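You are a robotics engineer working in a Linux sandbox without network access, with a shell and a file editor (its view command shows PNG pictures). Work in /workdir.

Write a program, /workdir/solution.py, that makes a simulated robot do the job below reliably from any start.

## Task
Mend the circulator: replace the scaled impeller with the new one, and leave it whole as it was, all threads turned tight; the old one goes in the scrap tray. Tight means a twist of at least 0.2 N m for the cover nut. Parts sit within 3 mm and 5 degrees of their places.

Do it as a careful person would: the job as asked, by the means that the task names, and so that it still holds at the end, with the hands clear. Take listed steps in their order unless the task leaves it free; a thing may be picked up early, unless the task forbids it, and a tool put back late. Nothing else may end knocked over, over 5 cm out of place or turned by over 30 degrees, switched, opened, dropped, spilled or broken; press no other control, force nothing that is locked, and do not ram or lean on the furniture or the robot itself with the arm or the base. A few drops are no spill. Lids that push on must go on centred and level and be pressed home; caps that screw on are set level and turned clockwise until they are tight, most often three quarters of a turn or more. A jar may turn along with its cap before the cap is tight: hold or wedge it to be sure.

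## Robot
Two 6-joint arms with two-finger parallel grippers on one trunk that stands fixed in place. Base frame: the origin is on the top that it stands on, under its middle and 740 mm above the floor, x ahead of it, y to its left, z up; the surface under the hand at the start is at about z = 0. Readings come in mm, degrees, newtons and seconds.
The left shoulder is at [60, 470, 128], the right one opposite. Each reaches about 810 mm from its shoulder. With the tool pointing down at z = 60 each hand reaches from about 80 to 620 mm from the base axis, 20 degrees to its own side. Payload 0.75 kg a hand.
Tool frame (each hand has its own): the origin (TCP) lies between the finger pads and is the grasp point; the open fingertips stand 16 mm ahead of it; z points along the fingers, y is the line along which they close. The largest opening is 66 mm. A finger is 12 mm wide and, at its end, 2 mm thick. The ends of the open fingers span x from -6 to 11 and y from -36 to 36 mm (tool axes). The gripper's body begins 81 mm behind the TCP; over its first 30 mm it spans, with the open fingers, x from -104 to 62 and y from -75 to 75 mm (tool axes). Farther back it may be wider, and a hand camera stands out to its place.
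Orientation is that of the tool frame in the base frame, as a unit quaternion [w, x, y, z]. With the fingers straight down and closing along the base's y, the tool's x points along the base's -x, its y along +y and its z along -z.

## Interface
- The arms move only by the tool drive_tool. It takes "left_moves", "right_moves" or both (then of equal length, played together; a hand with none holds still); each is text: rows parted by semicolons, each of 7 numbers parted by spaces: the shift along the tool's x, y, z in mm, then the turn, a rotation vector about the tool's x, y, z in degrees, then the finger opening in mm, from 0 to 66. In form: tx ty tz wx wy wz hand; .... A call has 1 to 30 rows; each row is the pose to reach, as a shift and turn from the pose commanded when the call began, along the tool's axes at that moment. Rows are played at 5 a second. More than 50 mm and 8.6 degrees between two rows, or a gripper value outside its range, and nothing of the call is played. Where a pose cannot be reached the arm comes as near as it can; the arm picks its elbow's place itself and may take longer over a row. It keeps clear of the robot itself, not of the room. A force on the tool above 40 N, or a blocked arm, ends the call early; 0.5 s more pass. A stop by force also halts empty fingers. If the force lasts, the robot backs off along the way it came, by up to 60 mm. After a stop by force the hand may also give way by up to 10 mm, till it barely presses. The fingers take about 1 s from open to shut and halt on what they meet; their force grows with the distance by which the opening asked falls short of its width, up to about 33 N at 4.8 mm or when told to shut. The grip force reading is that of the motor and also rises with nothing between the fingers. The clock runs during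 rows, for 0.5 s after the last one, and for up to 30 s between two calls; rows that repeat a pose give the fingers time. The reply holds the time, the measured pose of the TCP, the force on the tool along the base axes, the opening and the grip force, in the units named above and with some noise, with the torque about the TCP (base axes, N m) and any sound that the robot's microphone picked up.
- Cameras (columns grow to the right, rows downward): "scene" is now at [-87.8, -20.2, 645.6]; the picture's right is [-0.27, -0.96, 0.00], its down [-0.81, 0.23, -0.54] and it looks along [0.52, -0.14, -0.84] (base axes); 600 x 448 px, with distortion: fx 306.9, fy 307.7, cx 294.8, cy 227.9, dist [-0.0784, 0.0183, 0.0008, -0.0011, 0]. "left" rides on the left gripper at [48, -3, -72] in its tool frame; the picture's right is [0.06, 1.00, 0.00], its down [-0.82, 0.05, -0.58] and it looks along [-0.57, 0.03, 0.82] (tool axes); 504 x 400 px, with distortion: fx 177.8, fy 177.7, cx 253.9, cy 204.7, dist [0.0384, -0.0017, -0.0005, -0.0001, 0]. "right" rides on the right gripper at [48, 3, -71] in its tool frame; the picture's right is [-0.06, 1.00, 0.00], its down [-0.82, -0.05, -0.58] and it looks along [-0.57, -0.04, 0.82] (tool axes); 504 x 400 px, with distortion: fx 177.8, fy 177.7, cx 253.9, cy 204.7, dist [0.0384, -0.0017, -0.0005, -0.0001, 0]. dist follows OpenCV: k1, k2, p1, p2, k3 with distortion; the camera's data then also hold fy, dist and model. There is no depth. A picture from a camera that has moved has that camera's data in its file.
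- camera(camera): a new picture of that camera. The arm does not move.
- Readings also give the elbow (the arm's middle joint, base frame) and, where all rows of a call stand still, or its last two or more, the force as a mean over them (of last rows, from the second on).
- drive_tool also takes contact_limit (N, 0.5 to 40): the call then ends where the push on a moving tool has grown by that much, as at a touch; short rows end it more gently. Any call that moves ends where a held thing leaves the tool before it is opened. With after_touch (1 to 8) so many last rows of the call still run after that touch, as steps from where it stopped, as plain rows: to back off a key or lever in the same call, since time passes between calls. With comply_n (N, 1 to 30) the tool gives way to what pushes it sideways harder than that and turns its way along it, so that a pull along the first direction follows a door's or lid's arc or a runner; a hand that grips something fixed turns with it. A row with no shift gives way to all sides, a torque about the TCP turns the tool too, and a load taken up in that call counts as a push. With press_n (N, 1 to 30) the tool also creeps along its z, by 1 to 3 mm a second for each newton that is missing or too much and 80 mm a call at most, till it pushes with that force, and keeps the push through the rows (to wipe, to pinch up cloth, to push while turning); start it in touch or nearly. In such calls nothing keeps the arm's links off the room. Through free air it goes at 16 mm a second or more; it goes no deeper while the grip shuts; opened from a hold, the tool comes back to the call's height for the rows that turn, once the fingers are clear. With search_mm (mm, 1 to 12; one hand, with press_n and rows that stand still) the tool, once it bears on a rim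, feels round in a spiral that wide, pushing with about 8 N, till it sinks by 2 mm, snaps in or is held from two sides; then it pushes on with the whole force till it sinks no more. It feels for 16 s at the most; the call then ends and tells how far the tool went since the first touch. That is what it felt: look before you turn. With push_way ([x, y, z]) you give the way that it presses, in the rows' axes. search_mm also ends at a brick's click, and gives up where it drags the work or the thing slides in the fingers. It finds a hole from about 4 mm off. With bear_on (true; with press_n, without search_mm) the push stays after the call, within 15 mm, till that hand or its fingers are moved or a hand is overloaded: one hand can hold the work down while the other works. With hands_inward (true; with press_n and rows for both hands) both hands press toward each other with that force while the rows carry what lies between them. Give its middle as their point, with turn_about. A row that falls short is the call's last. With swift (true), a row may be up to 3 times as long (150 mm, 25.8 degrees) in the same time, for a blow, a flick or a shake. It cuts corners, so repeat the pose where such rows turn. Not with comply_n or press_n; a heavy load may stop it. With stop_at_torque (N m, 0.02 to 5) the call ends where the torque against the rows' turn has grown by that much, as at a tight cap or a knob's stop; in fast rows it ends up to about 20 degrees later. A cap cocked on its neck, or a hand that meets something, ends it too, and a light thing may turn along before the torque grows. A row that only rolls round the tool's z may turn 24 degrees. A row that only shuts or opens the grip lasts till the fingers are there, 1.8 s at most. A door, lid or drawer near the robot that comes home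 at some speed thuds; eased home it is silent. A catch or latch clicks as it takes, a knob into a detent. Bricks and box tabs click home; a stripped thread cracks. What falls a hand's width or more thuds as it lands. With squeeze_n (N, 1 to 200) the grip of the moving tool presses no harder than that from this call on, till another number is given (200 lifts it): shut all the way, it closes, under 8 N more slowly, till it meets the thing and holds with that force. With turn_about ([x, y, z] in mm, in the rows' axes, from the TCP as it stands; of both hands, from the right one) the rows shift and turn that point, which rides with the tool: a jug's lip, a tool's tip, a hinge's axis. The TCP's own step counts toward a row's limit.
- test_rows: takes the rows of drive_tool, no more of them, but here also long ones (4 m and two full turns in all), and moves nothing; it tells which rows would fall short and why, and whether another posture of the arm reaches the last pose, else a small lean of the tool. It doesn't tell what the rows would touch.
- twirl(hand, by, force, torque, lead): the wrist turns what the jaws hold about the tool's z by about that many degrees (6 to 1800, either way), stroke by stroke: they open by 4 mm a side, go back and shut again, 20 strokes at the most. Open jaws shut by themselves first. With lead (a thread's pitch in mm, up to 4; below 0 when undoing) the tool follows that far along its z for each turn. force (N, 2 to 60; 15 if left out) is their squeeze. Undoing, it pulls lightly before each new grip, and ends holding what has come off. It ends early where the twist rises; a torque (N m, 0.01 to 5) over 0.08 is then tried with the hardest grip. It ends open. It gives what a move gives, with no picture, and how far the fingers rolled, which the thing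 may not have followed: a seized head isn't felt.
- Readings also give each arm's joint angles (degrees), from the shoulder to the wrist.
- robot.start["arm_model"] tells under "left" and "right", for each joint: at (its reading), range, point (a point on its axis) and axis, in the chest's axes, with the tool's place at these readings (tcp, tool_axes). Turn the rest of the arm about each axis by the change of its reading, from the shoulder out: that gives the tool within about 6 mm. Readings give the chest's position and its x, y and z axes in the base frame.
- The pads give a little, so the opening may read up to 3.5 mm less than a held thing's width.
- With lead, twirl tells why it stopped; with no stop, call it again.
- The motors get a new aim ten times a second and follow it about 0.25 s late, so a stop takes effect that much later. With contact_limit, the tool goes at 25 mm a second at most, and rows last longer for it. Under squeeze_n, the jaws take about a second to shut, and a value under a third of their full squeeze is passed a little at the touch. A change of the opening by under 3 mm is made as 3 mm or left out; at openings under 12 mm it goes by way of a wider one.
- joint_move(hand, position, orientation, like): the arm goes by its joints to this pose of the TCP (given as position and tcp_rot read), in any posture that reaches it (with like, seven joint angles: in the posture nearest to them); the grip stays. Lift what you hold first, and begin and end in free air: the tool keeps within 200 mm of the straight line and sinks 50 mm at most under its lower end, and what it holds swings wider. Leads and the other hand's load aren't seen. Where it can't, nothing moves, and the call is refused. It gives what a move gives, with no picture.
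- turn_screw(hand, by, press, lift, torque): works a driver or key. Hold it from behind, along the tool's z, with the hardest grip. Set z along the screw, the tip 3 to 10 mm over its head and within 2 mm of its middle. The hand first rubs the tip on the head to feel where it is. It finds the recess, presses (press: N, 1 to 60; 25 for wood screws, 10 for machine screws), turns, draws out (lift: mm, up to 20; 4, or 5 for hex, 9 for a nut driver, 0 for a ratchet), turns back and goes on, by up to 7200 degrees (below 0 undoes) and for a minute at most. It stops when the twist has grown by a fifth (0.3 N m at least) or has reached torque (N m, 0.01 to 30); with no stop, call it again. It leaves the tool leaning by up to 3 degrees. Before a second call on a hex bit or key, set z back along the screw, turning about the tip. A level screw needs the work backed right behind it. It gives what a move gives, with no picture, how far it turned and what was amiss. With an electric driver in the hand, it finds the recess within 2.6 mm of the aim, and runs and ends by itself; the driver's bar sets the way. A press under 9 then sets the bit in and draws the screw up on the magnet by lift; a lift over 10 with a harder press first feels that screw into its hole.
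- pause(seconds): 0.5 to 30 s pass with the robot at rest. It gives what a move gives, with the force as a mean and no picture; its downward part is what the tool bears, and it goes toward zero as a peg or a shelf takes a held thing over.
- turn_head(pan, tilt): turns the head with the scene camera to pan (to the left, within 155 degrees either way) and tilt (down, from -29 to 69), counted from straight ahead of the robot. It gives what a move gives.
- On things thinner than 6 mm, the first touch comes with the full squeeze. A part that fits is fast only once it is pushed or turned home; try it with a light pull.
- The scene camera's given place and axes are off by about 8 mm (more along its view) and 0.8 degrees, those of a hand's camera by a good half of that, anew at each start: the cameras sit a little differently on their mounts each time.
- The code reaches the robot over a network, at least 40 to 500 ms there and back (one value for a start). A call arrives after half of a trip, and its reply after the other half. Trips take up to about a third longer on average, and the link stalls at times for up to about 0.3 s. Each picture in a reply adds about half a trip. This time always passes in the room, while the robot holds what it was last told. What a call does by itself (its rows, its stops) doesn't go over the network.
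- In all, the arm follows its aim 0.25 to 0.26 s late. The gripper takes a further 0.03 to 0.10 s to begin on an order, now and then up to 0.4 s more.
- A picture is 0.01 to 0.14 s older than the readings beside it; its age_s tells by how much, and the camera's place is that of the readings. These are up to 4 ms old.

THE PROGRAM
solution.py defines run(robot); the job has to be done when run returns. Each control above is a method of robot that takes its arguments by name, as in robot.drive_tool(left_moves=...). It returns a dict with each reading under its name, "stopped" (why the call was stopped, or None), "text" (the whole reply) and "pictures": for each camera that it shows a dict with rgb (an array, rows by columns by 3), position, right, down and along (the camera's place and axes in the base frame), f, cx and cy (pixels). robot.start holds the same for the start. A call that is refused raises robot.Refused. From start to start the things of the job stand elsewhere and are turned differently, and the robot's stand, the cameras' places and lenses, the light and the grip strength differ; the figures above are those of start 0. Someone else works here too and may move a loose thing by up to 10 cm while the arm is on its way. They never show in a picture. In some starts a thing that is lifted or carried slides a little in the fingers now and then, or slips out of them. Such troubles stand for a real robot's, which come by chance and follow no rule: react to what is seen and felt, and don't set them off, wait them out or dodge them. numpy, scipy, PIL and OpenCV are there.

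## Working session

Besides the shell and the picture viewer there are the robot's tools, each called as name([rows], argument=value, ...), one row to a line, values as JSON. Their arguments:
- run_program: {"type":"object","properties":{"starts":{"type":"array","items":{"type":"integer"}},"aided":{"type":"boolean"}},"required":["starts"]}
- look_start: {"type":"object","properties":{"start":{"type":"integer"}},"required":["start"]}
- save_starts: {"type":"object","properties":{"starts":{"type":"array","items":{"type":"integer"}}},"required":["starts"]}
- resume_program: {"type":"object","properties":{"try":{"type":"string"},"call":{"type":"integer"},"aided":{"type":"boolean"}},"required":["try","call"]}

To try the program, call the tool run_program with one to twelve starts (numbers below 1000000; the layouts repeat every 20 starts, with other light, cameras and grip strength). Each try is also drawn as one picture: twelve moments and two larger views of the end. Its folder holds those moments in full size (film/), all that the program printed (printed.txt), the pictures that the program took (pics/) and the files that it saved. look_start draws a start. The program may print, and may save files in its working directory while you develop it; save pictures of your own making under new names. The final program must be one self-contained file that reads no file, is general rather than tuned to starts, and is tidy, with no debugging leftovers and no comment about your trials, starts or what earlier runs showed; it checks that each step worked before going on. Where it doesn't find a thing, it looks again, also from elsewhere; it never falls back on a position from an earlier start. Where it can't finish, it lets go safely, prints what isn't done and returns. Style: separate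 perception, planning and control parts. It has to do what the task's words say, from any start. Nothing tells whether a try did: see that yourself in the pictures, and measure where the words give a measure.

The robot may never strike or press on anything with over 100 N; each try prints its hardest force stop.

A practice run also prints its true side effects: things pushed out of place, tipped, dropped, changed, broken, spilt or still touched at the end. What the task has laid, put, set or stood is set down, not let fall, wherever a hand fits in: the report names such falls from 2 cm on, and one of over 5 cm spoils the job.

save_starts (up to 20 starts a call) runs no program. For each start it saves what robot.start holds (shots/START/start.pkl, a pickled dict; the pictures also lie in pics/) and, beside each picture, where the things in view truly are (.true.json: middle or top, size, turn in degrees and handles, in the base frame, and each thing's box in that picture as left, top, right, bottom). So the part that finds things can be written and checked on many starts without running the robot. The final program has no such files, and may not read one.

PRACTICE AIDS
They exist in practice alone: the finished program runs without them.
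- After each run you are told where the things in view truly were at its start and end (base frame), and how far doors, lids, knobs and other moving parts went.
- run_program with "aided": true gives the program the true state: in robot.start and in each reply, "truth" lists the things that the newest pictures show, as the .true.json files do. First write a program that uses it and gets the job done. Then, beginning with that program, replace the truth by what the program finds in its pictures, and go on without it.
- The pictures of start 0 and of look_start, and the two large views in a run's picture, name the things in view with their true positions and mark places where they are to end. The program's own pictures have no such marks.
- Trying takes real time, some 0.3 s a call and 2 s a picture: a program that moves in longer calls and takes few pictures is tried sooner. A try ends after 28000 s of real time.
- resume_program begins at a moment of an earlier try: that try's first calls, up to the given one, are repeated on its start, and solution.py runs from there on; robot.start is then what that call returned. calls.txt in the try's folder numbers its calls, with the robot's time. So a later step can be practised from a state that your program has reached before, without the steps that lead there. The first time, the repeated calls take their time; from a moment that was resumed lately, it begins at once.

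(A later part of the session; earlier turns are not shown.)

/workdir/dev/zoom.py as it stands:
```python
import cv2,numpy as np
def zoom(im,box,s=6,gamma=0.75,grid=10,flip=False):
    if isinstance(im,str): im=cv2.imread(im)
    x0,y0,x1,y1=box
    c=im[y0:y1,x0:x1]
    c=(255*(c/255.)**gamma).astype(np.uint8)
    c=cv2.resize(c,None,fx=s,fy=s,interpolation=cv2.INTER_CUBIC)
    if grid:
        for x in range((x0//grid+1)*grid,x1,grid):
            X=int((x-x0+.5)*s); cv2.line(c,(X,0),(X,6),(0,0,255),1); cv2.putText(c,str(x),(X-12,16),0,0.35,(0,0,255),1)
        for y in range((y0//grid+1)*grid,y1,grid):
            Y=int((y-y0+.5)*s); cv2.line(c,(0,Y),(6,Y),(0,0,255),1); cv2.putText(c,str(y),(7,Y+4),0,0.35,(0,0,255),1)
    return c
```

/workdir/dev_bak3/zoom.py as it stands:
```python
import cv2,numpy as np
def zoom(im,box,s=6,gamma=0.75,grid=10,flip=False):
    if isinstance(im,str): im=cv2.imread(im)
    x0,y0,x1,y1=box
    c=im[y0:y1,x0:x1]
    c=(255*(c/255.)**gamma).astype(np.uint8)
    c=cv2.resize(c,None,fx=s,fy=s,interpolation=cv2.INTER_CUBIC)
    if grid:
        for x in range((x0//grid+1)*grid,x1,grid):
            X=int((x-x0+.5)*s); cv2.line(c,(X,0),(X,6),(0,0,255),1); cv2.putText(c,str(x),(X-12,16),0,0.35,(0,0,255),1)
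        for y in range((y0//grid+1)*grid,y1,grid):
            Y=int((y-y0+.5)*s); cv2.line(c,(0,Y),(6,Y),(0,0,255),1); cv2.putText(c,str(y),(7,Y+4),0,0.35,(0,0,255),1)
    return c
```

```bash
cd /workdir && sed -n 1150,1700p solution.py
```

```text
LOOK_HEIGHT = 200.0
TABLE_MIDDLE, TABLE_HALF = (300, 0), (350, 540)
HEAD_POSES = [(0, 62), (-25, 60), (25, 60), (0, 48), (0, 69)]
LEAST_TWIST, AMPLE_TWIST = 0.25, 0.34
ATTEMPTS = 8
PROBES = [(0, 0), (0, 0), (1.3, 0), (-1.3, 0), (0, 1.3), (0, -1.3), (1.8, 1.8), (-1.8, -1.8), (1.8, -1.8), (-1.8, 1.8)]


class Job:
    def __init__(self, robot):
        self.link, self.bench = Link(robot), Bench()
        self.hands = [Hand(self.link, side) for side in ("left", "right")]
        self.busy = None
        self.scene_shift = np.zeros(3)
        self.steps = self.bench.steps()

    # ---- moving about -------------------------------------------------------------------

    def boxes(self, hand):
        return hand_boxes(hand.width, hand.load.kind) if hand.load else hand_boxes(hand.opening)

    def travel(self, hand, xy, z, yaw=None):
        """Takes a hand to a place over whatever is in the way, after sending the other one home."""
        if self.busy not in (None, hand):
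            self.go_home(self.busy)
        self.busy = hand
        obstacles, boxes = self.bench.obstacles(), self.boxes(hand)
        yaw = best_yaw(obstacles, hand.reach, xy, z, boxes) if yaw is None else yaw
        route = plan_route(obstacles, hand.reach, np.r_[hand.true[:3, 3], hand.yaw], np.r_[xy[:2], z, yaw], boxes)
        hand.go([pointing_down(p[:3], p[3]) for p in route[1:]], 20 if hand.load else 30)

    def home(self, hand):
        return hand.reach.shoulder[:2] * (1, 0.94) + (190, 0)

    def go_home(self, hand):
        self.travel(hand, self.home(hand), 330, 0)
        self.busy = hand if hand.load else None

    def hover_over(self, hand, xy, z=LOOK_HEIGHT):
        self.travel(hand, hand.reach.nearest(xy[:2], z), z)

    def able(self, xy, z):
        """The hands that reach a place, the nearer one first."""
        hands = sorted(self.hands, key=lambda hand: hand.reach.distance(xy))
        return [hand for hand in hands if hand.reach.has(xy, z)] or hands[:1]

    # ---- looking ------------------------------------------------------------------------

    def prepare(self):
        """Finds where each camera sits on its hand, and clears the head's view."""
        for hand in self.hands:
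            first = View(self.link.robot.start["pictures"][hand.side])
            fits = [find_mount(first, hand.width, hand.mount)]
            way, lowest = np.linspace(hand.true[:2, 3], self.home(hand), 12), hand.true[2, 3]
            hand.go([pointing_down((*xy, min(max(hand.reach.ceiling(xy), lowest), 340)), 0) for xy in way])
            hand.grip(66)
            fits.append(find_mount(self.link.picture(hand.side), hand.width, hand.mount))
            best = max(fits, key=lambda fit: fit.score)
            if best.score < 0.5:
                raise Trouble(f"the {hand.side} camera does not show its fingers")
            hand.mount = best.T

    def scene_plan(self, view=None):
        view = view or self.link.picture("scene")
        return Plan(view, shifted(view.pose, self.scene_shift), TABLE_MIDDLE, TABLE_HALF)

    def scene_plans(self):
        """Plans of the table from the head in each of its poses."""
        for pan, tilt in HEAD_POSES:
            self.link.call("turn_head", pan=pan, tilt=tilt)
            yield self.scene_plan()

    def survey(self):
        """Finds the pump and maps the table; a hand's look at the pump corrects the head's picture."""
        for plan in self.scene_plans():
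            pump = find_pump(plan)
            if pump is not None:
                break
        else:
            raise Trouble("the circulator was not found")
        self.bench.set_pump(pump)
        self.note_loose(plan)
        self.bench.map_table(plan)
        hand = self.able(pump[:2, 3], LOOK_HEIGHT)[0]
        self.visit_pump(hand)
        self.scene_shift = -hand.shift * (1, 1, 0)
        hand.learn(shifted(hand.true, self.scene_shift))
        self.bench.set_pump(shifted(pump, self.scene_shift))
        plan = self.scene_plan(plan.view)
        self.note_loose(plan)
        self.bench.map_table(plan)

    def spot(self, plan, part, least, radius=140, but=()):
        """A part, or the tray if the part is None, in a plan and within a radius of its last place."""
        bench = self.bench
        taken = [(bench.pump[:2, 3], 45), *((xy, 25) for xy in but)]
        if part:
            taken += [(other.place[:2, 3], 25) for other in bench.parts
                      if other is not part and other.where in ("table", "tray")]
            score, place = find_standing(plan, part.kind, taken, part.place, radius)
        else:
            score, place = plan.spot(TRAY_SIGNS, TRAY_YAWS, taken, bench.tray, radius)[0]
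        return place if score > least else None

    def note_loose(self, plan):
        """Updates the places of the loose things that the plan shows clearly."""
        tray = self.spot(plan, None, 0.85)
        self.bench.tray = self.bench.tray if tray is None else tray
        for part in self.bench.parts:
            if part.where in ("table", "lost"):
                place = self.spot(plan, part, 0.4 if part.place is None else 0.62)
                if place is not None:
                    self.bench.lay(part, place)

    def search(self, part):
        """Looks for a part, or for the tray, from the head in its several poses."""
        if self.busy:
            self.go_home(self.busy)
        for least, but in ((0.62, ()), (0.4, part.missed)) if part else ((0.85, ()), (0.7, ())):
            for plan in self.scene_plans():
                place = self.spot(plan, part, least, np.inf, but)
                if place is not None:
                    self.link.call("turn_head", pan=HEAD_POSES[0][0], tilt=HEAD_POSES[0][1])
                    return place
        raise Trouble(f"the {part.name if part else 'scrap tray'} was not found")

    def visit_pump(self, hand):
        """Learns where a hand truly is from a look at the pump, trying several viewpoints."""
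        for offset in ((0, 0), (-25, 30), (-25, -30), (25, 0)):
            self.hover_over(hand, self.bench.pump[:2, 3] + offset)
            if self.sight_pump(hand):
                return
        raise Trouble(f"the {hand.side} camera does not make out the pump")

    def sight_load(self, hand, view):
        """Measures how the load sits in the fingers."""
        fit = fit_held(view, hand.load.kind, hand.mount @ hand.hold)
        if fit.score > 0.45:
            hand.hold = inverse(hand.mount) @ fit.T
        return fit.score > 0.45

    def sight_pump(self, hand, view=None):
        view, back = view or hand.view(), inverse(hand.camera)
        others = [(part.kind.model, back @ part.place) for part in self.bench.parts if part.where == "pump"]
        if hand.load:
            self.sight_load(hand, view)
            others.append((hand.load.kind.model, hand.mount @ hand.hold))
        for wide in (False, True)[not hand.placed:]:
            fit = fit_pump(view, back @ self.bench.pump, others, wide)
            if fit.score > 0.62 and fit.count > 120:
                hand.learn(self.bench.pump @ inverse(fit.T) @ hand.mount)
                return True
        return False

    def sight_part(self, hand, part, view=None, radius=12):
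        """Measures a part that should stand near its last place."""
        view = view or hand.view()
        fit = fit_standing(view, part.kind, inverse(hand.camera) @ part.place, radius)
        if fit.score > 0.45:
            part.place = hand.camera @ fit.T
        return fit.score > 0.45

    def close_plan(self, hand, xy):
        view = hand.view()
        if hand.load:
            self.sight_load(hand, view)
            hide_part(view, hand.load.kind, hand.mount @ hand.hold)
        return Plan(view, hand.camera, xy[:2], (210, 210))

    def find_in_pump(self, hand, part):
        """Whether a part stands on its shaft or studs, and if so how high."""
        seat, view = part.seat(self.bench.pump), hand.view()
        if not self.sight_pump(hand, view):
            return False
        back = inverse(hand.camera)
        low, high = (fit_standing(view, part.kind, back @ shifted(seat, UP * rise), 6) for rise in (0, 6))
        fit = high if high.score > low.score + 0.04 else low
        place = hand.camera @ fit.T
        if fit.score < 0.5 or norm(place[:2, 3] - seat[:2, 3]) > 3:
            return False
        part.where, part.place = "pump", place
        return True

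    def locate(self, part):
        """Finds a lost part: in the pump, near where it was last, or anywhere on the table."""
        bench = self.bench
        if part.place is not None:
            xy = part.place[:2, 3]
            hand = self.busy or self.able(xy, LOOK_HEIGHT)[0]
            hand.grip(66)
            if norm(xy - part.seat(bench.pump)[:2, 3]) < 20:
                self.hover_over(hand, xy, part.kind.pin + 50)
                if self.find_in_pump(hand, part):
                    return
            self.hover_over(hand, xy - (40, 0))
            place = self.spot(self.close_plan(hand, xy), part, 0.55)
        bench.lay(part, self.search(part) if part.place is None or place is None else place)

    # ---- taking -------------------------------------------------------------------------

    def close_on(self, hand, part):
        hand.grip(0)
        if abs(hand.width - part.kind.width) > 3.5:
            hand.grip(part.kind.opening)
            raise Trouble(f"the fingers did not close on the {part.name}")

    def take_up(self, hand, part, place):
        """Notes that the shut fingers now carry a part that stood at a place."""
        hold = inverse(hand.true) @ place
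        hand.load, hand.hold = part, shifted(hold, (0, -hold[1, 3], 0))
        part.where, part.missed = "hand", []

    def reach_into_pump(self, hand, part, yaw):
        """Brings the open fingers round a part that sits in the pump."""
        kind = part.kind
        hand.grip(kind.opening)
        grasp = pointing_down(part.place[:3, 3] + UP * kind.grip, yaw)
        above = shifted(grasp, UP * (kind.height - kind.grip + 30))
        self.travel(hand, above[:2, 3], above[2, 3], yaw)
        if not self.sight_pump(hand):
            self.visit_pump(hand)
            self.travel(hand, above[:2, 3], above[2, 3], yaw)
        hand.settle(above, 1.5)
        if not hand.slide(grasp, 8):
            raise Trouble(f"the fingers met something over the {part.name}")
        hand.settle(grasp, 1.0, 3)

    def lift_out(self, hand, part):
        """Draws the held part straight off its shaft or studs."""
        clear = part.kind.pin + part.kind.hang - hand.true[2, 3]
        if not hand.slide(shifted(hand.true, UP * clear), 6, 10):
            self.let_go(hand, "pump")
            raise Trouble(f"the {part.name} does not come off")

    def take_from_pump(self, hand, part):
        obstacles, xy = self.bench.obstacles(pump=False), part.place[:2, 3]
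        yaw = best_yaw(obstacles, hand.reach, xy, part.kind.seat + part.kind.grip, hand_boxes(part.kind.opening))
        self.reach_into_pump(hand, part, yaw)
        self.close_on(hand, part)
        self.take_up(hand, part, part.place)
        self.lift_out(hand, part)

    def sweep_for(self, hand, nut):
        return free_sweep(self.bench.obstacles(pump=False), hand.reach, nut.seat(self.bench.pump)[:2, 3],
                          NUT.seat + NUT.grip, hand_boxes(NUT.opening))

    def regrip(self, hand, nut, yaw):
        """Turns the open hand to a heading round the nut, and shuts it there."""
        hand.roll(hand.yaw - yaw)
        hand.frictions.append(abs(hand.reading("moment")[2]))
        hand.settle(pointing_down(nut.place[:3, 3] + UP * NUT.grip, yaw), 1.2, 3)
        self.close_on(hand, nut)

    def follow_thread(self, nut, angle):
        """Notes a clockwise turn of a nut on its stud; tells how many degrees it is now from its seat."""
        height = np.clip(nut.place[2, 3] - NUT.seat - THREAD_PITCH * angle / 360, 0, THREAD_LENGTH)
        nut.place = shifted(nut.seat(self.bench.pump), UP * height)
        return 360 * height / THREAD_PITCH

    def unscrew(self, hand, nut):
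        """Turns a nut anticlockwise, stroke by stroke, until a light pull lifts it."""
        low, high = self.sweep_for(hand, nut)
        self.reach_into_pump(hand, nut, low)
        nut.tight = False
        for _ in range(int(2 * THREAD_ANGLE / (high - low))):
            self.regrip(hand, nut, low)
            hand.roll(low - high)
            if self.follow_thread(nut, low - high) > THREAD_ANGLE - 70:
                hold = inverse(hand.true) @ upright(nut.place[:3, 3], hand.yaw)
                if hand.slide(shifted(hand.true, UP * 6), 4):
                    self.take_up(hand, nut, hand.true @ hold)
                    return self.lift_out(hand, nut)
            hand.grip(NUT.opening)
        raise Trouble("a cover nut does not come off")

    def take_from_table(self, hand, part):
        """Finds the part afresh on the way down; False where it now lies beyond this hand's reach."""
        kind, bench = part.kind, self.bench
        hand.grip(kind.opening)
        self.hover_over(hand, part.place[:2, 3])
        place = self.spot(self.close_plan(hand, part.place[:2, 3]), part, 0.48)
        if place is not None:
            bench.lay(part, place)
        place, xy, yaws = part.place, part.place[:2, 3], None
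        if not hand.reach.has(xy, kind.grip + 20) and hand is not self.able(xy, kind.grip + 20)[0]:
            return False
        if kind is COVER:
            yaws = matched_yaws(bench.obstacles(part, pump=False), hand.reach, place, part.seat(bench.pump),
                                kind.seat + kind.grip, hand_boxes(kind.opening))
        yaw = best_yaw(bench.obstacles(part), hand.reach, xy, kind.grip, self.boxes(hand), yaws)
        if clearance(bench.obstacles(part), xy, kind.grip, yaw, self.boxes(hand)) < 2:
            part.miss()
            raise Trouble(f"there is no room for the fingers round the {part.name}")
        self.travel(hand, xy, place[2, 3] + kind.height + 37, yaw)
        if not self.sight_part(hand, part, radius=20):
            part.miss()
            raise Trouble(f"the {part.name} is not seen standing under the fingers")
        grasp = pointing_down(part.place[:3, 3] + UP * kind.grip, yaw)
        hand.settle(shifted(grasp, UP * (hand.true[2, 3] - grasp[2, 3])), 2.0, 3)
        if not hand.slide(grasp, 8):
            raise Trouble(f"the fingers met something over the {part.name}")
        hand.settle(grasp, 1.0, 3)
        self.close_on(hand, part)
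        self.take_up(hand, part, part.place)
        hand.slide(shifted(hand.true, UP * 14), 8, 10)
        return True

    # ---- putting ------------------------------------------------------------------------

    def let_go(self, hand, where):
        part, hand.load = hand.load, None
        part.where, part.place = where, hand.true @ hand.hold
        hand.grip(part.kind.opening)

    def draw_back(self, hand, part):
        hand.slide(shifted(hand.true, UP * (part.place[2, 3] + part.kind.height + 30 - hand.true[2, 3])), 10, 10)

    def carrying(self, hand, position, yaw):
        """The hand's pose, at about this heading, that holds its load upright at a position."""
        return upright(position, yaw + yaw_of(pose(rotation=FINGERS_DOWN) @ hand.hold)) @ inverse(hand.hold)

    def set_down(self, hand, xy, z, where):
        """Lowers the load until the surface at about z bears it, and lets go."""
        part = hand.load
        boxes = hand_boxes(part.kind.opening, part.kind)
        yaw = best_yaw(self.bench.obstacles(), hand.reach, xy, z + part.kind.grip, boxes)
        self.travel(hand, xy, z + part.kind.hang + 12, yaw)
        self.sight_load(hand, hand.view())
        hand.slide(self.carrying(hand, (*xy, z - 14), yaw))
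        if (hand.true @ hand.hold)[2, 3] > z + 9:
            raise Trouble(f"something lies where the {part.name} was to be set down")
        self.let_go(hand, where)
        self.draw_back(hand, part)
        if not self.sight_part(hand, part):
            part.where = "lost"
            raise Trouble(f"the {part.name} is not seen standing where it was set down")

    def park(self, hand, hands, near):
        self.note_loose(self.scene_plan())
        self.set_down(hand, self.bench.free_spot(hand.load, [h.reach for h in hands], near), 0, "table")

    def hover_over_tray(self, hand):
        """Finds the tray afresh under the hand; False where it now lies beyond this hand's reach."""
        bench = self.bench
        for _ in range(4):
            last = bench.tray[:2, 3]
            if hand not in self.able(last, 60):
                return False
            self.hover_over(hand, last, 160)
            tray = self.spot(self.close_plan(hand, last), None, 0.72)
            bench.tray = self.search(None) if tray is None else tray
            if norm(bench.tray[:2, 3] - last) < 20:
                return True
        raise Trouble("the scrap tray's place is not clear")

    def scrap(self, hand):
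        """Sets the load down in the tray, and tells whether it is then seen to lie within it."""
        part, bench = hand.load, self.bench
        if not self.hover_over_tray(hand):
            return False
        self.set_down(hand, bench.tray[:2, 3], TRAY_FLOOR, "tray")
        self.hover_over_tray(hand)
        part.where = "tray" if bench.over_tray(part.place[:2, 3], 20) else "lost"
        return part.where == "tray"

    def insert(self, hand):
        """Lowers the load over its shaft or studs, feeling round where it catches on a tip."""
        part, bench = hand.load, self.bench
        kind, seat = part.kind, part.seat(bench.pump)
        yaws = hand.reach.yaws(seat[:2, 3])
        if kind is COVER:
            askew = yaw_of(seat) - yaw_of(pose(rotation=FINGERS_DOWN) @ hand.hold)
            both = [hand.reach.unwrapped(seat[:2, 3], askew + half_turn) for half_turn in (0, 180)]
            yaws = [yaw for yaw in both if yaws[0] - 3 < yaw < yaws[-1] + 3][:1]
        yaw = best_yaw(bench.obstacles(pump=False), hand.reach, seat[:2, 3], kind.seat + kind.grip,
                       self.boxes(hand), yaws)
        rests = kind.seat + (THREAD_LENGTH if kind is NUT else 0)

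        def aim(offset, z):
            position = (*(seat[:2, 3] + offset), z)
            if kind is COVER:
                heading = yaw_of(hand.true @ hand.hold)
                return upright(position, heading + wrap(yaw_of(seat) - heading, 180)) @ inverse(hand.hold)
            return self.carrying(hand, position, yaw)

        self.travel(hand, seat[:2, 3], kind.pin + kind.hang + 8, yaw)
        for offset in PROBES:
            for z in (kind.pin + 10, kind.pin + 4):
                if not self.sight_pump(hand):
                    raise Trouble("the pump is not seen under the hand")
                if abs(wrap(yaw_of(aim(offset, z)) - hand.yaw)) > 20:
                    raise Trouble(f"the {part.name} has turned in the fingers")
                hand.settle(aim(offset, z), 1.5 if z > kind.pin + 5 else 0.5)
            hand.slide(aim(offset, rests - 8), 3.5)
            if (hand.true @ hand.hold)[2, 3] < rests + 3:
                self.let_go(hand, "pump")
                part.place = shifted(seat, UP * (rests - kind.seat))
                return
            hand.slide(aim(offset, kind.pin + 8), 6, 10)
        raise Trouble(f"the {part.name} does not go on")

    def screw_on(self, hand, nut):
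        """Turns a nut on its stud clockwise, stroke by stroke and slowly near its seat, until it is tight."""
        low, high = self.sweep_for(hand, nut)
        for _ in range(int(2 * THREAD_ANGLE / (high - low))):
            self.regrip(hand, nut, high)
            quick = min(self.follow_thread(nut, 0) - 60, high - low)
            stopped = quick > 20 and hand.roll(quick, stop_at_torque=0.2)
            if not stopped and hand.yaw - low > 10:
                stopped = hand.roll(hand.yaw - low, 8, stop_at_torque=0.15)
            self.follow_thread(nut, high - hand.yaw)
            hand.grip(NUT.opening)
            if stopped and self.tighten(hand, nut, high):
                return
        raise Trouble("a cover nut does not get tight")

    def tighten(self, hand, nut, yaw):
        """Turns a nut on in small steps and measures the twist; the fingers open while it is on."""
        self.regrip(hand, nut, yaw)
        friction, twists = np.median(hand.frictions), [0.0]
        while len(twists) < 25 and twists[-1] < AMPLE_TWIST:
            hand.roll(2.5)
            twists.append(hand.reading("moment")[2] - friction)
        hand.grip(NUT.opening)
        nut.tight = twists[-1] >= AMPLE_TWIST or sum(twist > LEAST_TWIST for twist in twists) >= 2
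        return nut.tight

    def check_seated(self, hand, part):
        """Measures from above that a part sits in its place."""
        seat = part.seat(self.bench.pump)
        if not self.find_in_pump(hand, part):
            part.where = "lost"
            raise Trouble(f"the {part.name} is not seen in the pump")
        off = difference(part.place, seat)
        askew = abs(wrap(yaw_of(part.place) - yaw_of(seat), 180)) if part.kind is COVER else 0
        if norm(off[:2]) > 2.5 or abs(off[2]) > 3 or norm(off[3:5]) > 4 or askew > 4:
            raise Trouble(f"the {part.name} does not sit in its place")
        part.place = seat

    # ---- the steps ----------------------------------------------------------------------

    def take(self, hand, part):
        if not hand.placed:
            self.visit_pump(hand)
        if part.where != "pump":
            self.take_from_table(hand, part)
        elif part.kind is NUT:
            self.unscrew(hand, part)
        else:
            self.take_from_pump(hand, part)

    def stage(self, part, goal):
        """Takes a part to its goal and tells whether it is there. Where no arm reaches both the part
        and its goal, it is set down between them for the other arm."""
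        bench, kind = self.bench, part.kind
        if part.where == "lost":
            self.locate(part)
        if goal == "tray" and bench.tray is None:
            bench.tray = self.search(None)
        if part.where == goal == "table":
            return True
        target = (bench.tray if goal == "tray" else part.seat(bench.pump))[:2, 3]
        putters = self.able(target, 60 if goal == "tray" else kind.pin + kind.hang + 8)
        if part.where == goal and kind is NUT and not part.tight:
            hand = putters[0]
            self.reach_into_pump(hand, part, self.sweep_for(hand, part)[1])
        else:
            if part.where != "hand":
                height = kind.pin + kind.grip + 10 if part.where == "pump" else kind.grip + 35
                takers = self.able(part.place[:2, 3], height)
                self.take(next((hand for hand in putters if hand in takers), takers[0]), part)
            hand = self.busy
            if not hand.load:
                return False
            if goal == "table" or hand not in putters:
                here = hand.true[:2, 3]
                self.park(hand, [hand, putters[0]], here if goal == "table" else (here + target) / 2)
                return goal == "table"
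            if goal == "tray":
                return self.scrap(hand)
            self.insert(hand)
        if kind is NUT:
            self.screw_on(hand, part)
        self.draw_back(hand, part)
        self.check_seated(hand, part)
        return True

    def recover(self):
        """Frees the working hand after a step that went wrong: empty fingers open, and it rises."""
        hand = self.busy
        if hand is None:
            return
        if hand.load and hand.emptied:
            self.let_go(hand, "lost")
        if not hand.load:
            hand.grip(max(hand.opening, min(hand.width + 16, 66)))
        height = min(hand.true[2, 3] + 40, max(hand.reach.ceiling(hand.true[:2, 3]), hand.true[2, 3]))
        hand.slide(shifted(hand.true, UP * (height - hand.true[2, 3])), 10, 10)

    def bring(self, part, goal):
        upset = False
        for _ in range(ATTEMPTS):
            try:
                if upset:
                    self.recover()
                upset = False
                if self.stage(part, goal):
                    return
            except Trouble as trouble:
                print(f"Trying again: {trouble}.")
                upset = True
        raise Trouble(f"the {part.name} did not get to the {goal}")

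    def mend(self):
        self.prepare()
        self.survey()
        self.bench.nuts.sort(key=lambda nut: self.able(nut.place[:2, 3], 160)[0] is not self.busy)
        self.steps = self.bench.steps()
        while self.steps:
            self.bring(*self.steps[0])
            del self.steps[0]

    def withdraw(self):
        """Sets down what is still held and takes the working hand away."""
        for _ in range(3):
            try:
                self.recover()
                if self.busy and self.busy.load:
                    self.park(self.busy, [self.busy], self.busy.true[:2, 3])
                if self.busy:
                    self.go_home(self.busy)
                return
            except Trouble as trouble:
                print(f"Trying again to withdraw: {trouble}.")


def run(robot):
    job = Job(robot)
    try:
        job.mend()
    except Trouble as trouble:
        print(f"Gave up: {trouble}.")
    job.withdraw()
    for part, goal in job.steps:
        print(f"Not done: bringing the {part.name} to the {goal}.")
    if not job.steps:
        print("Done: the new impeller is in, the nuts are tight and the old impeller is in the scrap tray.")
```

run_program(starts=[52001,52103,52205,52308,52410,52512,52614,52716,52817,52919])

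```text
start 52001: the program ran to its end; ended at 955 s after 522 calls; force stops 0; side effects: none; picture: runs/016_start52001/film.png
truly, at the start (base frame, mm): new impeller middle [194.0, -38.0, 13.0], turned 85.0 degrees; pump cover middle [270.0, 100.0, 124.0], turned -90.0 degrees; cover nut middle [270.0, 156.0, 122.0], turned -90.0 degrees; cover nut middle [270.0, 44.0, 122.0], turned -90.0 degrees; scaled impeller middle [270.0, 100.0, 105.0], turned -90.0 degrees; scrap tray top [370.0, -150.0, 4.0], turned -90.0 degrees; leaflet middle [514.0, 253.0, 133.0], turned -106.0 degrees; scrap tray middle [370.0, -150.0, 15.0], turned -90.0 degrees
truly, at the end (base frame, mm): new impeller middle [270.0, 100.0, 105.0], turned 78.0 degrees; pump cover middle [270.0, 100.0, 124.0], turned -90.0 degrees; cover nut middle [270.0, 156.0, 122.0], turned -73.0 degrees; cover nut middle [270.0, 44.0, 122.0], turned 11.0 degrees; scaled impeller middle [364.0, -151.0, 17.0], turned -88.0 degrees; scrap tray top [370.0, -149.0, 4.0], turned -90.0 degrees; leaflet middle [514.0, 253.0, 133.0], turned -106.0 degrees
Done: the new impeller is in, the nuts are tight and the old impeller is in the scrap tray.

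start 52103: the program ran to its end; ended at 912 s after 528 calls; force stops 0; side effects: none; picture: runs/016_start52103/film.png
truly, at the start (base frame, mm): new impeller middle [272.0, 188.0, 13.0], turned -5.0 degrees; pump cover middle [220.0, 50.0, 124.0], turned -90.0 degrees; cover nut middle [220.0, 106.0, 122.0], turned -90.0 degrees; cover nut middle [220.0, -6.0, 122.0], turned -90.0 degrees; scaled impeller middle [220.0, 50.0, 105.0], turned -90.0 degrees; scrap tray top [165.0, -194.0, 4.0], turned 148.0 degrees; leaflet middle [454.0, 248.0, 133.0], turned -82.0 degrees; scrap tray middle [165.0, -194.0, 15.0], turned 148.0 degrees
truly, at the end (base frame, mm): new impeller middle [220.0, 50.0, 105.0], turned -96.0 degrees; pump cover middle [220.0, 49.0, 124.0], turned -90.0 degrees; cover nut middle [220.0, 106.0, 122.0], turned -45.0 degrees; cover nut middle [220.0, -6.0, 122.0], turned -41.0 degrees; scaled impeller middle [166.0, -194.0, 17.0], turned -48.0 degrees; scrap tray top [165.0, -193.0, 4.0], turned 148.0 degrees; leaflet middle [454.0, 248.0, 133.0], turned -82.0 degrees; scrap tray middle [165.0, -193.0, 15.0], turned 148.0 degrees
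Done: the new impeller is in, the nuts are tight and the old impeller is in the scrap tray.

start 52205: the program ran to its end; ended at 799 s after 499 calls; force stops 0; side effects: none; picture: runs/016_start52205/film.png
truly, at the start (base frame, mm): new impeller middle [199.0, -112.0, 13.0], turned 88.0 degrees; pump cover middle [220.0, 0.0, 124.0], turned -90.0 degrees; cover nut middle [220.0, 56.0, 122.0], turned -90.0 degrees; cover nut middle [220.0, -56.0, 122.0], turned -90.0 degrees; scaled impeller middle [220.0, 0.0, 105.0], turned -90.0 degrees; scrap tray top [176.0, -245.0, 4.0], turned -158.0 degrees; leaflet middle [490.0, 117.0, 133.0], turned -106.0 degrees; scrap tray middle [176.0, -245.0, 15.0], turned -158.0 degrees
truly, at the end (base frame, mm): new impeller middle [220.0, 0.0, 105.0], turned 168.0 degrees; pump cover middle [220.0, 0.0, 124.0], turned -90.0 degrees; cover nut middle [220.0, 56.0, 122.0], turned -46.0 degrees; cover nut middle [220.0, -56.0, 122.0], turned 178.0 degrees; scaled impeller middle [175.0, -245.0, 17.0], turned -146.0 degrees; scrap tray top [176.0, -245.0, 4.0], turned -158.0 degrees; scrap tray middle [176.0, -245.0, 15.0], turned -158.0 degrees
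Done: the new impeller is in, the nuts are tight and the old impeller is in the scrap tray.

start 52308: the program ran to its end; ended at 856 s after 573 calls; force stops 0; side effects: none; picture: runs/016_start52308/film.png
truly, at the start (base frame, mm): new impeller middle [157.0, 0.0, 13.0], turned -151.0 degrees; pump cover middle [320.0, 50.0, 124.0], turned -90.0 degrees; cover nut middle [320.0, 106.0, 122.0], turned -90.0 degrees; cover nut middle [320.0, -6.0, 122.0], turned -90.0 degrees; scaled impeller middle [320.0, 50.0, 105.0], turned -90.0 degrees; scrap tray top [345.0, -159.0, 4.0], turned 7.0 degrees; scrap tray middle [345.0, -159.0, 15.0], turned 7.0 degrees; leaflet middle [533.0, 209.0, 133.0], turned -82.0 degrees
truly, at the end (base frame, mm): new impeller middle [320.0, 50.0, 105.0], turned -79.0 degrees; pump cover middle [321.0, 50.0, 124.0], turned -90.0 degrees; cover nut middle [320.0, 106.0, 122.0], turned -46.0 degrees; cover nut middle [320.0, -6.0, 122.0], turned 170.0 degrees; scaled impeller middle [348.0, -157.0, 17.0], turned -134.0 degrees; scrap tray top [345.0, -159.0, 4.0], turned 7.0 degrees; scrap tray middle [345.0, -159.0, 15.0], turned 7.0 degrees; leaflet middle [533.0, 209.0, 133.0], turned -82.0 degrees
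Trying again: the scaled impeller slipped out of the fingers.
Done: the new impeller is in, the nuts are tight and the old impeller is in the scrap tray.

start 52410: the program ran to its end; ended at 778 s after 470 calls; force stops 0; side effects: none; picture: runs/016_start52410/film.png
truly, at the start (base frame, mm): new impeller middle [238.0, -224.0, 13.0], turned 73.0 degrees; pump cover middle [220.0, -100.0, 124.0], turned -90.0 degrees; cover nut middle [220.0, -44.0, 122.0], turned -90.0 degrees; cover nut middle [220.0, -156.0, 122.0], turned -90.0 degrees; scaled impeller middle [220.0, -100.0, 105.0], turned -90.0 degrees; scrap tray top [88.0, -233.0, 4.0], turned 5.0 degrees; scrap tray middle [88.0, -233.0, 15.0], turned 5.0 degrees
truly, at the end (base frame, mm): new impeller middle [220.0, -100.0, 105.0], turned -175.0 degrees; pump cover middle [220.0, -99.0, 124.0], turned -90.0 degrees; cover nut middle [220.0, -44.0, 122.0], turned 177.0 degrees; cover nut middle [220.0, -156.0, 122.0], turned -32.0 degrees; scaled impeller middle [89.0, -232.0, 17.0], turned -169.0 degrees; scrap tray top [88.0, -233.0, 4.0], turned 5.0 degrees; scrap tray middle [88.0, -233.0, 15.0], turned 5.0 degrees
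Done: the new impeller is in, the nuts are tight and the old impeller is in the scrap tray.

start 52512: the program ran to its end; ended at 1019 s after 572 calls; force stops 0; side effects: none; picture: runs/016_start52512/film.png
truly, at the start (base frame, mm): new impeller middle [147.0, -162.0, 13.0], turned 53.0 degrees; pump cover middle [320.0, 50.0, 124.0], turned -90.0 degrees; cover nut middle [320.0, 106.0, 122.0], turned -90.0 degrees; cover nut middle [320.0, -6.0, 122.0], turned -90.0 degrees; scaled impeller middle [320.0, 50.0, 105.0], turned -90.0 degrees; scrap tray top [390.0, -86.0, 4.0], turned 3.0 degrees; scrap tray middle [390.0, -86.0, 15.0], turned 3.0 degrees; leaflet middle [564.0, 219.0, 133.0], turned -92.0 degrees
truly, at the end (base frame, mm): new impeller middle [320.0, 50.0, 105.0], turned 51.0 degrees; pump cover middle [320.0, 51.0, 124.0], turned -90.0 degrees; cover nut middle [320.0, 106.0, 122.0], turned -65.0 degrees; cover nut middle [320.0, -6.0, 122.0], turned -41.0 degrees; scaled impeller middle [393.0, -87.0, 17.0], turned -168.0 degrees; scrap tray top [390.0, -86.0, 4.0], turned 3.0 degrees
Done: the new impeller is in, the nuts are tight and the old impeller is in the scrap tray.

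start 52614: the program ran to its end; ended at 886 s after 528 calls; force stops 0; side effects: none; picture: runs/016_start52614/film.png
truly, at the start (base frame, mm): new impeller middle [300.0, 163.0, 13.0], turned -19.0 degrees; pump cover middle [170.0, 100.0, 124.0], turned -90.0 degrees; cover nut middle [170.0, 156.0, 122.0], turned -90.0 degrees; cover nut middle [170.0, 44.0, 122.0], turned -90.0 degrees; scaled impeller middle [170.0, 100.0, 105.0], turned -90.0 degrees; scrap tray top [270.0, -150.0, 4.0], turned -90.0 degrees; leaflet middle [490.0, 218.0, 133.0], turned -92.0 degrees
truly, at the end (base frame, mm): new impeller middle [170.0, 100.0, 105.0], turned -97.0 degrees; pump cover middle [170.0, 100.0, 124.0], turned -90.0 degrees; cover nut middle [170.0, 156.0, 122.0], turned -36.0 degrees; cover nut middle [170.0, 44.0, 122.0], turned -41.0 degrees; scaled impeller middle [272.0, -151.0, 17.0], turned -87.0 degrees; scrap tray top [270.0, -150.0, 4.0], turned -90.0 degrees; leaflet middle [490.0, 218.0, 133.0], turned -92.0 degrees; scrap tray middle [270.0, -150.0, 15.0], turned -90.0 degrees
Done: the new impeller is in, the nuts are tight and the old impeller is in the scrap tray.

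start 52716: the program ran to its end; ended at 837 s after 477 calls; force stops 0; side effects: none; picture: runs/016_start52716/film.png
truly, at the start (base frame, mm): new impeller middle [139.0, -230.0, 13.0], turned -55.0 degrees; pump cover middle [170.0, -100.0, 124.0], turned -90.0 degrees; cover nut middle [170.0, -44.0, 122.0], turned -90.0 degrees; cover nut middle [170.0, -156.0, 122.0], turned -90.0 degrees; scaled impeller middle [170.0, -100.0, 105.0], turned -90.0 degrees; scrap tray top [270.0, -350.0, 4.0], turned -90.0 degrees; scrap tray middle [270.0, -350.0, 15.0], turned -90.0 degrees; leaflet middle [401.0, 53.0, 133.0], turned -96.0 degrees
truly, at the end (base frame, mm): new impeller middle [170.0, -100.0, 105.0], turned 21.0 degrees; pump cover middle [170.0, -100.0, 124.0], turned -90.0 degrees; cover nut middle [170.0, -44.0, 122.0], turned 171.0 degrees; cover nut middle [170.0, -156.0, 122.0], turned 178.0 degrees; scaled impeller middle [269.0, -346.0, 17.0], turned -81.0 degrees; scrap tray top [270.0, -350.0, 4.0], turned -90.0 degrees; scrap tray middle [270.0, -350.0, 15.0], turned -90.0 degrees
Done: the new impeller is in, the nuts are tight and the old impeller is in the scrap tray.

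start 52817: the program ran to its end; ended at 851 s after 552 calls; force stops 0; side effects: none; picture: runs/016_start52817/film.png
truly, at the start (base frame, mm): new impeller middle [203.0, -73.0, 13.0], turned 142.0 degrees; pump cover middle [320.0, 50.0, 124.0], turned -90.0 degrees; cover nut middle [320.0, 106.0, 122.0], turned -90.0 degrees; cover nut middle [320.0, -6.0, 122.0], turned -90.0 degrees; scaled impeller middle [320.0, 50.0, 105.0], turned -90.0 degrees; scrap tray top [371.0, -131.0, 4.0], turned 169.0 degrees; scrap tray middle [371.0, -131.0, 15.0], turned 169.0 degrees
truly, at the end (base frame, mm): new impeller middle [320.0, 50.0, 105.0], turned 151.0 degrees; pump cover middle [319.0, 51.0, 124.0], turned -90.0 degrees; cover nut middle [320.0, 106.0, 122.0], turned -123.0 degrees; cover nut middle [320.0, -6.0, 122.0], turned 133.0 degrees; scaled impeller middle [372.0, -133.0, 17.0], turned -25.0 degrees; scrap tray top [371.0, -131.0, 4.0], turned 169.0 degrees; leaflet middle [605.0, 356.0, 133.0], turned -77.0 degrees
Done: the new impeller is in, the nuts are tight and the old impeller is in the scrap tray.

start 52919: the program ran to its end; ended at 54 s after 22 calls; force stops 0; side effects: none; picture: runs/016_start52919/film.png
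truly, at the start (base frame, mm): new impeller middle [140.0, 68.0, 13.0], turned 162.0 degrees; pump cover middle [270.0, 100.0, 124.0], turned -90.0 degrees; cover nut middle [270.0, 156.0, 122.0], turned -90.0 degrees; cover nut middle [270.0, 44.0, 122.0], turned -90.0 degrees; scaled impeller middle [270.0, 100.0, 105.0], turned -90.0 degrees; scrap tray top [224.0, -167.0, 4.0], turned -71.0 degrees; scrap tray middle [224.0, -167.0, 15.0], turned -71.0 degrees; leaflet middle [472.0, 220.0, 133.0], turned -87.0 degrees
truly, at the end (base frame, mm): new impeller middle [140.0, 68.0, 13.0], turned 162.0 degrees; pump cover middle [270.0, 100.0, 124.0], turned -90.0 degrees; cover nut middle [270.0, 156.0, 122.0], turned -90.0 degrees; cover nut middle [270.0, 44.0, 122.0], turned -90.0 degrees; scaled impeller middle [270.0, 100.0, 105.0], turned -90.0 degrees; scrap tray top [224.0, -167.0, 4.0], turned -71.0 degrees; leaflet middle [472.0, 220.0, 133.0], turned -87.0 degrees; scrap tray middle [224.0, -167.0, 15.0], turned -71.0 degrees
Gave up: the left camera does not make out the pump.
Not done: bringing the cover nut to the table.
Not done: bringing the cover nut to the table.
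Not done: bringing the cover to the table.
Not done: bringing the scaled impeller to the tray.
Not done: bringing the new impeller to the pump.
Not done: bringing the cover to the pump.
Not done: bringing the cover nut to the pump.
Not done: bringing the cover nut to the pump.
```

```bash
cd /workdir && ls runs/016_start52919 runs/016_start52919/pics && cat runs/016_start52919/calls.txt | cut -c1-220 && cat runs/016_start52919/printed.txt; cat dev/final.sh dev/mk.sh; ls dev
```

```text
runs/016_start52919:
calls.txt
film
film.png
pics
printed.txt
solution.py

runs/016_start52919/pics:
000_left.json
000_left.png
000_right.json
000_right.png
000_scene.json
000_scene.png
003_left.json
003_left.png
007_right.json
007_right.png
009_scene.json
009_scene.png
012_left.json
012_left.png
015_left.json
015_left.png
018_left.json
018_left.png
021_left.json
021_left.png
1 3.1 s drive_tool
2 4.3 s drive_tool
3 4.8 s camera
4 10.2 s drive_tool
5 11.4 s drive_tool
6 12.0 s camera
7 14.3 s turn_head
8 14.8 s camera
9 23.3 s drive_tool
10 23.8 s camera
11 28.5 s drive_tool
12 29.1 s camera
13 33.9 s drive_tool
14 34.5 s camera
15 39.6 s drive_tool
16 40.1 s camera
17 44.0 s drive_tool
18 45.7 s drive_tool
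19 47.3 s drive_tool
20 48.8 s drive_tool
21 50.2 s drive_tool
22 54.0 s drive_tool
Gave up: the left camera does not make out the pump.
Not done: bringing the cover nut to the table.
Not done: bringing the cover nut to the table.
Not done: bringing the cover to the table.
Not done: bringing the scaled impeller to the tray.
Not done: bringing the new impeller to the pump.
Not done: bringing the cover to the pump.
Not done: bringing the cover nut to the pump.
Not done: bringing the cover nut to the pump.
cd /workdir; python3 - <<'P'
import glob,re
parts=[''.join(l for l in open(f) if '#DBG' not in l).strip('\n') for f in sorted(glob.glob('dev/p[0-9]_*.py'))]
open('solution.py','w').write('\n\n\n'.join(parts)+'\n')
P
python3 -m py_compile solution.py; wc -l solution.py; awk 'length>120{print FILENAME": "FNR": "length}' solution.py; python3 -m pyflakes solution.py 2>/dev/null
cd /workdir; cat dev/p[0-9]_*.py dev/dbg.py $( [ -n "$1" ] && echo dev/$1.py ) > solution.py; python3 -m py_compile solution.py
ba0.py
ba1.py
base.py
c1.py
c2.py
c3.py
d2.py
d3.py
d4.py
dbg.py
dims.py
drop.py
e1.py
e2.py
e3.py
e4.py
e5.py
e6.py
ed.py
final.sh
g1.py
joint.py
lg.py
mk.sh
mont.py
moves.py
n1.py
n2.py
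n3.py
old_ctl.py
p0_geom.py
p1_view.py
p2_models.py
p3_find.py
p4_plan.py
p5_ctl.py
p6_job.py
slides.py
solution_v1.py
t1.py
t10.py
t11.py
t2.py
t3.py
t4.py
t5.py
t6.py
t7.py
t8.py
t9.py
tw.py
tw2.py
util.py
v1.py
v2.py
v3.py
v4.py
v5.py
zoom.py
```

View /workdir/runs/016_start52919/film.png

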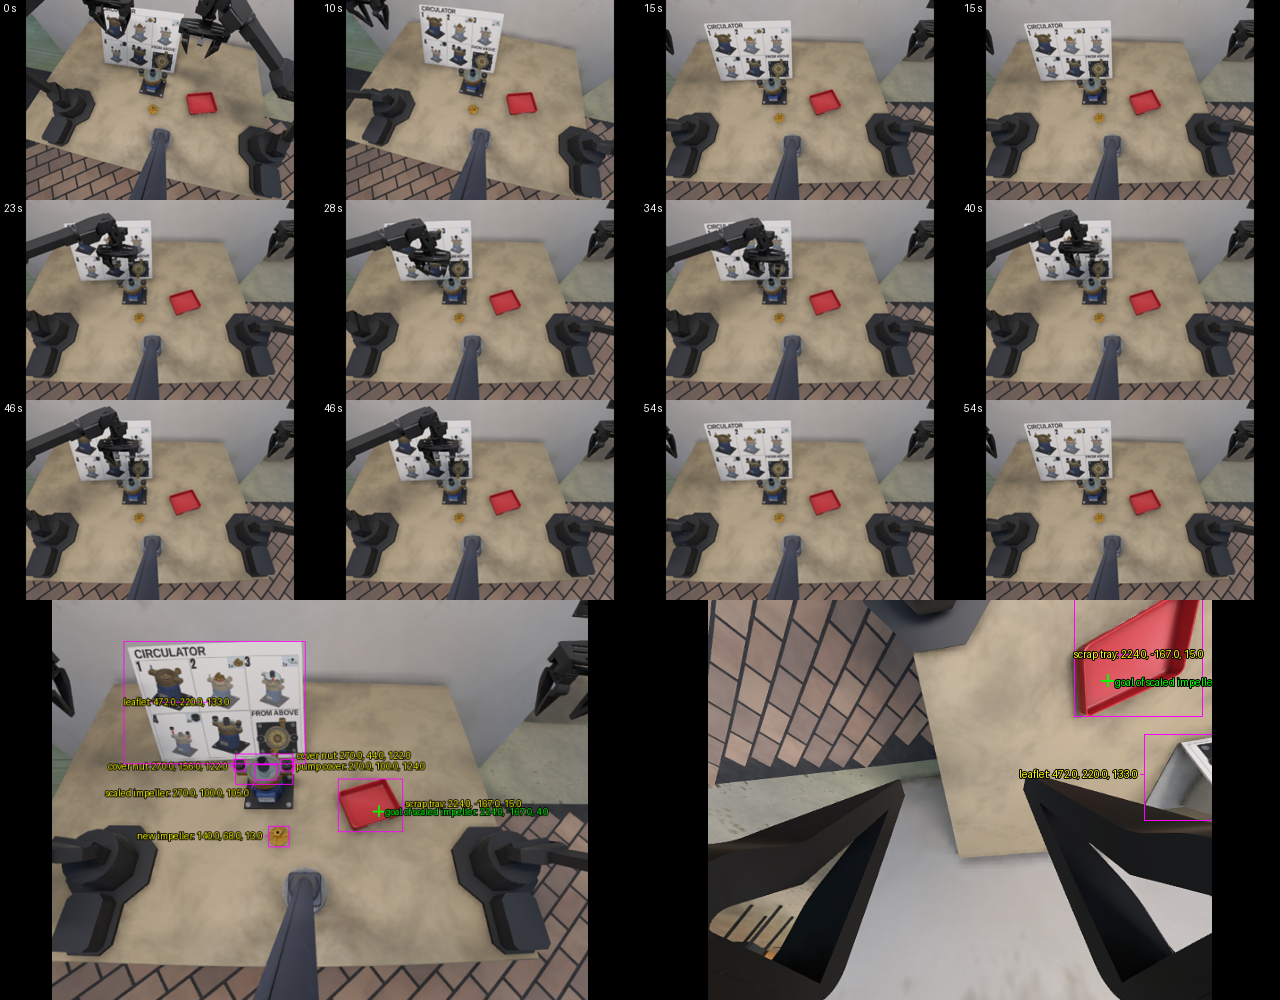

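```bash
cd /workdir && cat dev/util.py; cat dev/base.py | head -50; cat runs/016_start52919/pics/009_scene.json; cat runs/016_start52919/pics/012_left.json
```

```text
import sys,pickle,glob,json,time; sys.path.insert(0,'/workdir/dev')
import numpy as np,cv2
np.set_printoptions(precision=2, suppress=True, linewidth=200)
from zoom import zoom; from mont import mont
def load(*parts,g=None):
    g=g if g is not None else sys._getframe(1).f_globals
    for p in parts: exec(compile(open(f'/workdir/dev/{p}.py').read(),p,'exec'),g)
def overlay(view,items,G,s=4,pad=12,box=None,gamma=0.75):
    """items: (model,T,others)"""
    allp=[]
    for m,T,oth in items:
        P,Tn,lab=G['visible_edges'](view,m,T,oth)
        if len(P)==0: continue
        px,n=G['edge_pixels'](view,T,P,Tn); off,w=G['edge_offsets'](view,px,n,1.5)
        allp.append((px,(w>0)&(np.abs(off)<0.9)))
    if box is None:
        A=np.vstack([a for a,b in allp]) if allp else np.array([[0,0],[view.width,view.height]])
        box=(max(0,int(A[:,0].min()-pad)),max(0,int(A[:,1].min()-pad)),min(view.width,int(A[:,0].max()+pad)),min(view.height,int(A[:,1].max()+pad)))
    if s<0: s=max(1,int(-s/max(box[2]-box[0],box[3]-box[1])))
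    im=zoom(view.rgb[:,:,::-1],box,s=s,gamma=gamma,grid=0)
    for px,ok in allp:
        for p,o in zip(px,ok):
            cv2.circle(im,(int((p[0]-box[0]+.5)*s*16-8),int((p[1]-box[1]+.5)*s*16-8)),18,(0,255,0) if o else (0,0,255),-1,cv2.LINE_AA,4)
    return im
def logpics(run):
    L=pickle.load(open(glob.glob(f'/workdir/runs/{run}_*/log.pkl')[0],'rb')); out=[]; last=None
    for i,(n,k,r) in enumerate(L):
        if 'left_position' in r: last=r
        for c,p in (r.get('pictures') or {}).items(): out.append((i,c,p,last,r.get('truth')))
    return out

def snaps(run):
    d=glob.glob(f'/workdir/runs/{run}')[0]
    L=pickle.load(open(d+'/log.pkl','rb')); X=pickle.load(open(d+'/extra.pkl','rb')); out=[]
    for tag,i,side,true,mount,width,*more in X:
        r=L[i][2]; c=list(r['pictures'])[0]
        out.append(dict(tag=tag,i=i,side=side,true=true,mount=mount,width=width,pic=r['pictures'][c],truth=r.get("truth"),**(more[0] if more else {})))
    return out
import numpy as np, cv2, pickle, time
from scipy.spatial.transform import Rotation as Rot
np.set_printoptions(precision=2, suppress=True, linewidth=200)
DOWN=np.diag([-1.,1,-1])
def q2R(q): return Rot.from_quat([q[1],q[2],q[3],q[0]]).as_matrix()
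def rv(R): return np.degrees(Rot.from_matrix(R).as_rotvec())
def Rv(v): return Rot.from_rotvec(np.radians(v)).as_matrix()
def down(yaw): return Rv([0,0,yaw])@DOWN
LOG=[]
class Rec:
    def __init__(s,robot):
        s.r=robot; s.last=robot.start; LOG.append(('start',{},robot.start)); s.Refused=robot.Refused
    def __getattr__(s,n):
        def f(**k):
            r=getattr(s.r,n)(**k); LOG.append((n,k,r))
            if 'left_position' in r: s.last=r
            return r
        return f
def dump():
    pickle.dump(LOG,open('log.pkl','wb'))
class Arm:
    def __init__(s,rec,side):
        s.rec=rec; s.side=side; s.cp,s.cR=s.p.copy(),s.R.copy(); s.open=66
    @property
    def p(s): return np.array(s.rec.last[s.side+'_position'],float)
    @property
    def R(s): return q2R(s.rec.last[s.side+'_tcp_rot'])
    def get(s,k): return s.rec.last[s.side+'_'+k]
    def rows(s,poses,**k):
        t=[]
        for p,R,o in poses:
            t.append(' '.join('%.2f'%v for v in [*(s.cR.T@(p-s.cp)),*rv(s.cR.T@R),o]))
        r=s.rec.drive_tool(**{s.side+'_moves':';'.join(t)},**k)
        s.cp,s.cR,s.open=poses[-1]
        return r
    def go(s,p=None,R=None,o=None,step=30,astep=8,hold=0,**k):
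        p=s.cp if p is None else np.array(p,float); R=s.cR if R is None else R; o=s.open if o is None else o
        w=rv(s.cR.T@R); n=int(max(1,np.ceil(np.linalg.norm(p-s.cp)/step),np.ceil(np.linalg.norm(w)/astep)))
        poses=[(s.cp+(p-s.cp)*i/n,s.cR@Rv(w*i/n),o) for i in range(1,n+1)]+[(p,R,o)]*hold
        for i in range(0,len(poses),30): r=s.rows(poses[i:i+30],**k)
        return r
    def rep(s,tag=''):
        r=s.rec.last
        print(len(LOG)-1,tag,'t',r['time'],'cmd',s.cp,'p',s.p,'d',s.p-s.cp,'dR',rv(s.R@s.cR.T),'F',s.get('wrist_force'),'M',s.get('moment'),'w',s.get('width'),s.get('grip_force'),r.get('stopped'),list(r.get('pictures',{})))
{"position": [-90.8, -0.1, 640.0], "right": [-0.0009, -1.0, 0.0], "down": [-0.8831, 0.0008, -0.4691], "along": [0.4691, -0.0004, -0.8831], "f": 299.8, "cx": 294.8, "cy": 227.9, "fy": 300.6, "dist": [-0.0784, 0.0183, 0.0008, -0.0011, 0], "model": "radial", "age_s": 0.042}{"position": [241.5, 125.9, 271.2], "right": [-0.0368, 0.9993, 0.0072], "down": [0.82, 0.026, 0.5718], "along": [0.5711, 0.0269, -0.8203], "f": 177.8, "cx": 253.9, "cy": 204.7, "fy": 177.7, "dist": [0.0384, -0.0017, -0.0005, -0.0001, 0], "model": "radial", "age_s": 0.031}
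```

```bash
cd /workdir && python3 - <<'P'
import cv2,numpy as np
d='runs/016_start52919/pics/'
ims=[cv2.imread(d+f'{n}_left.png') for n in ('012','015','018','021')]
cv2.imwrite('tmp/m.png',np.vstack([np.hstack(ims[:2]),np.hstack(ims[2:])]))
P
```

```text
(no output)
```

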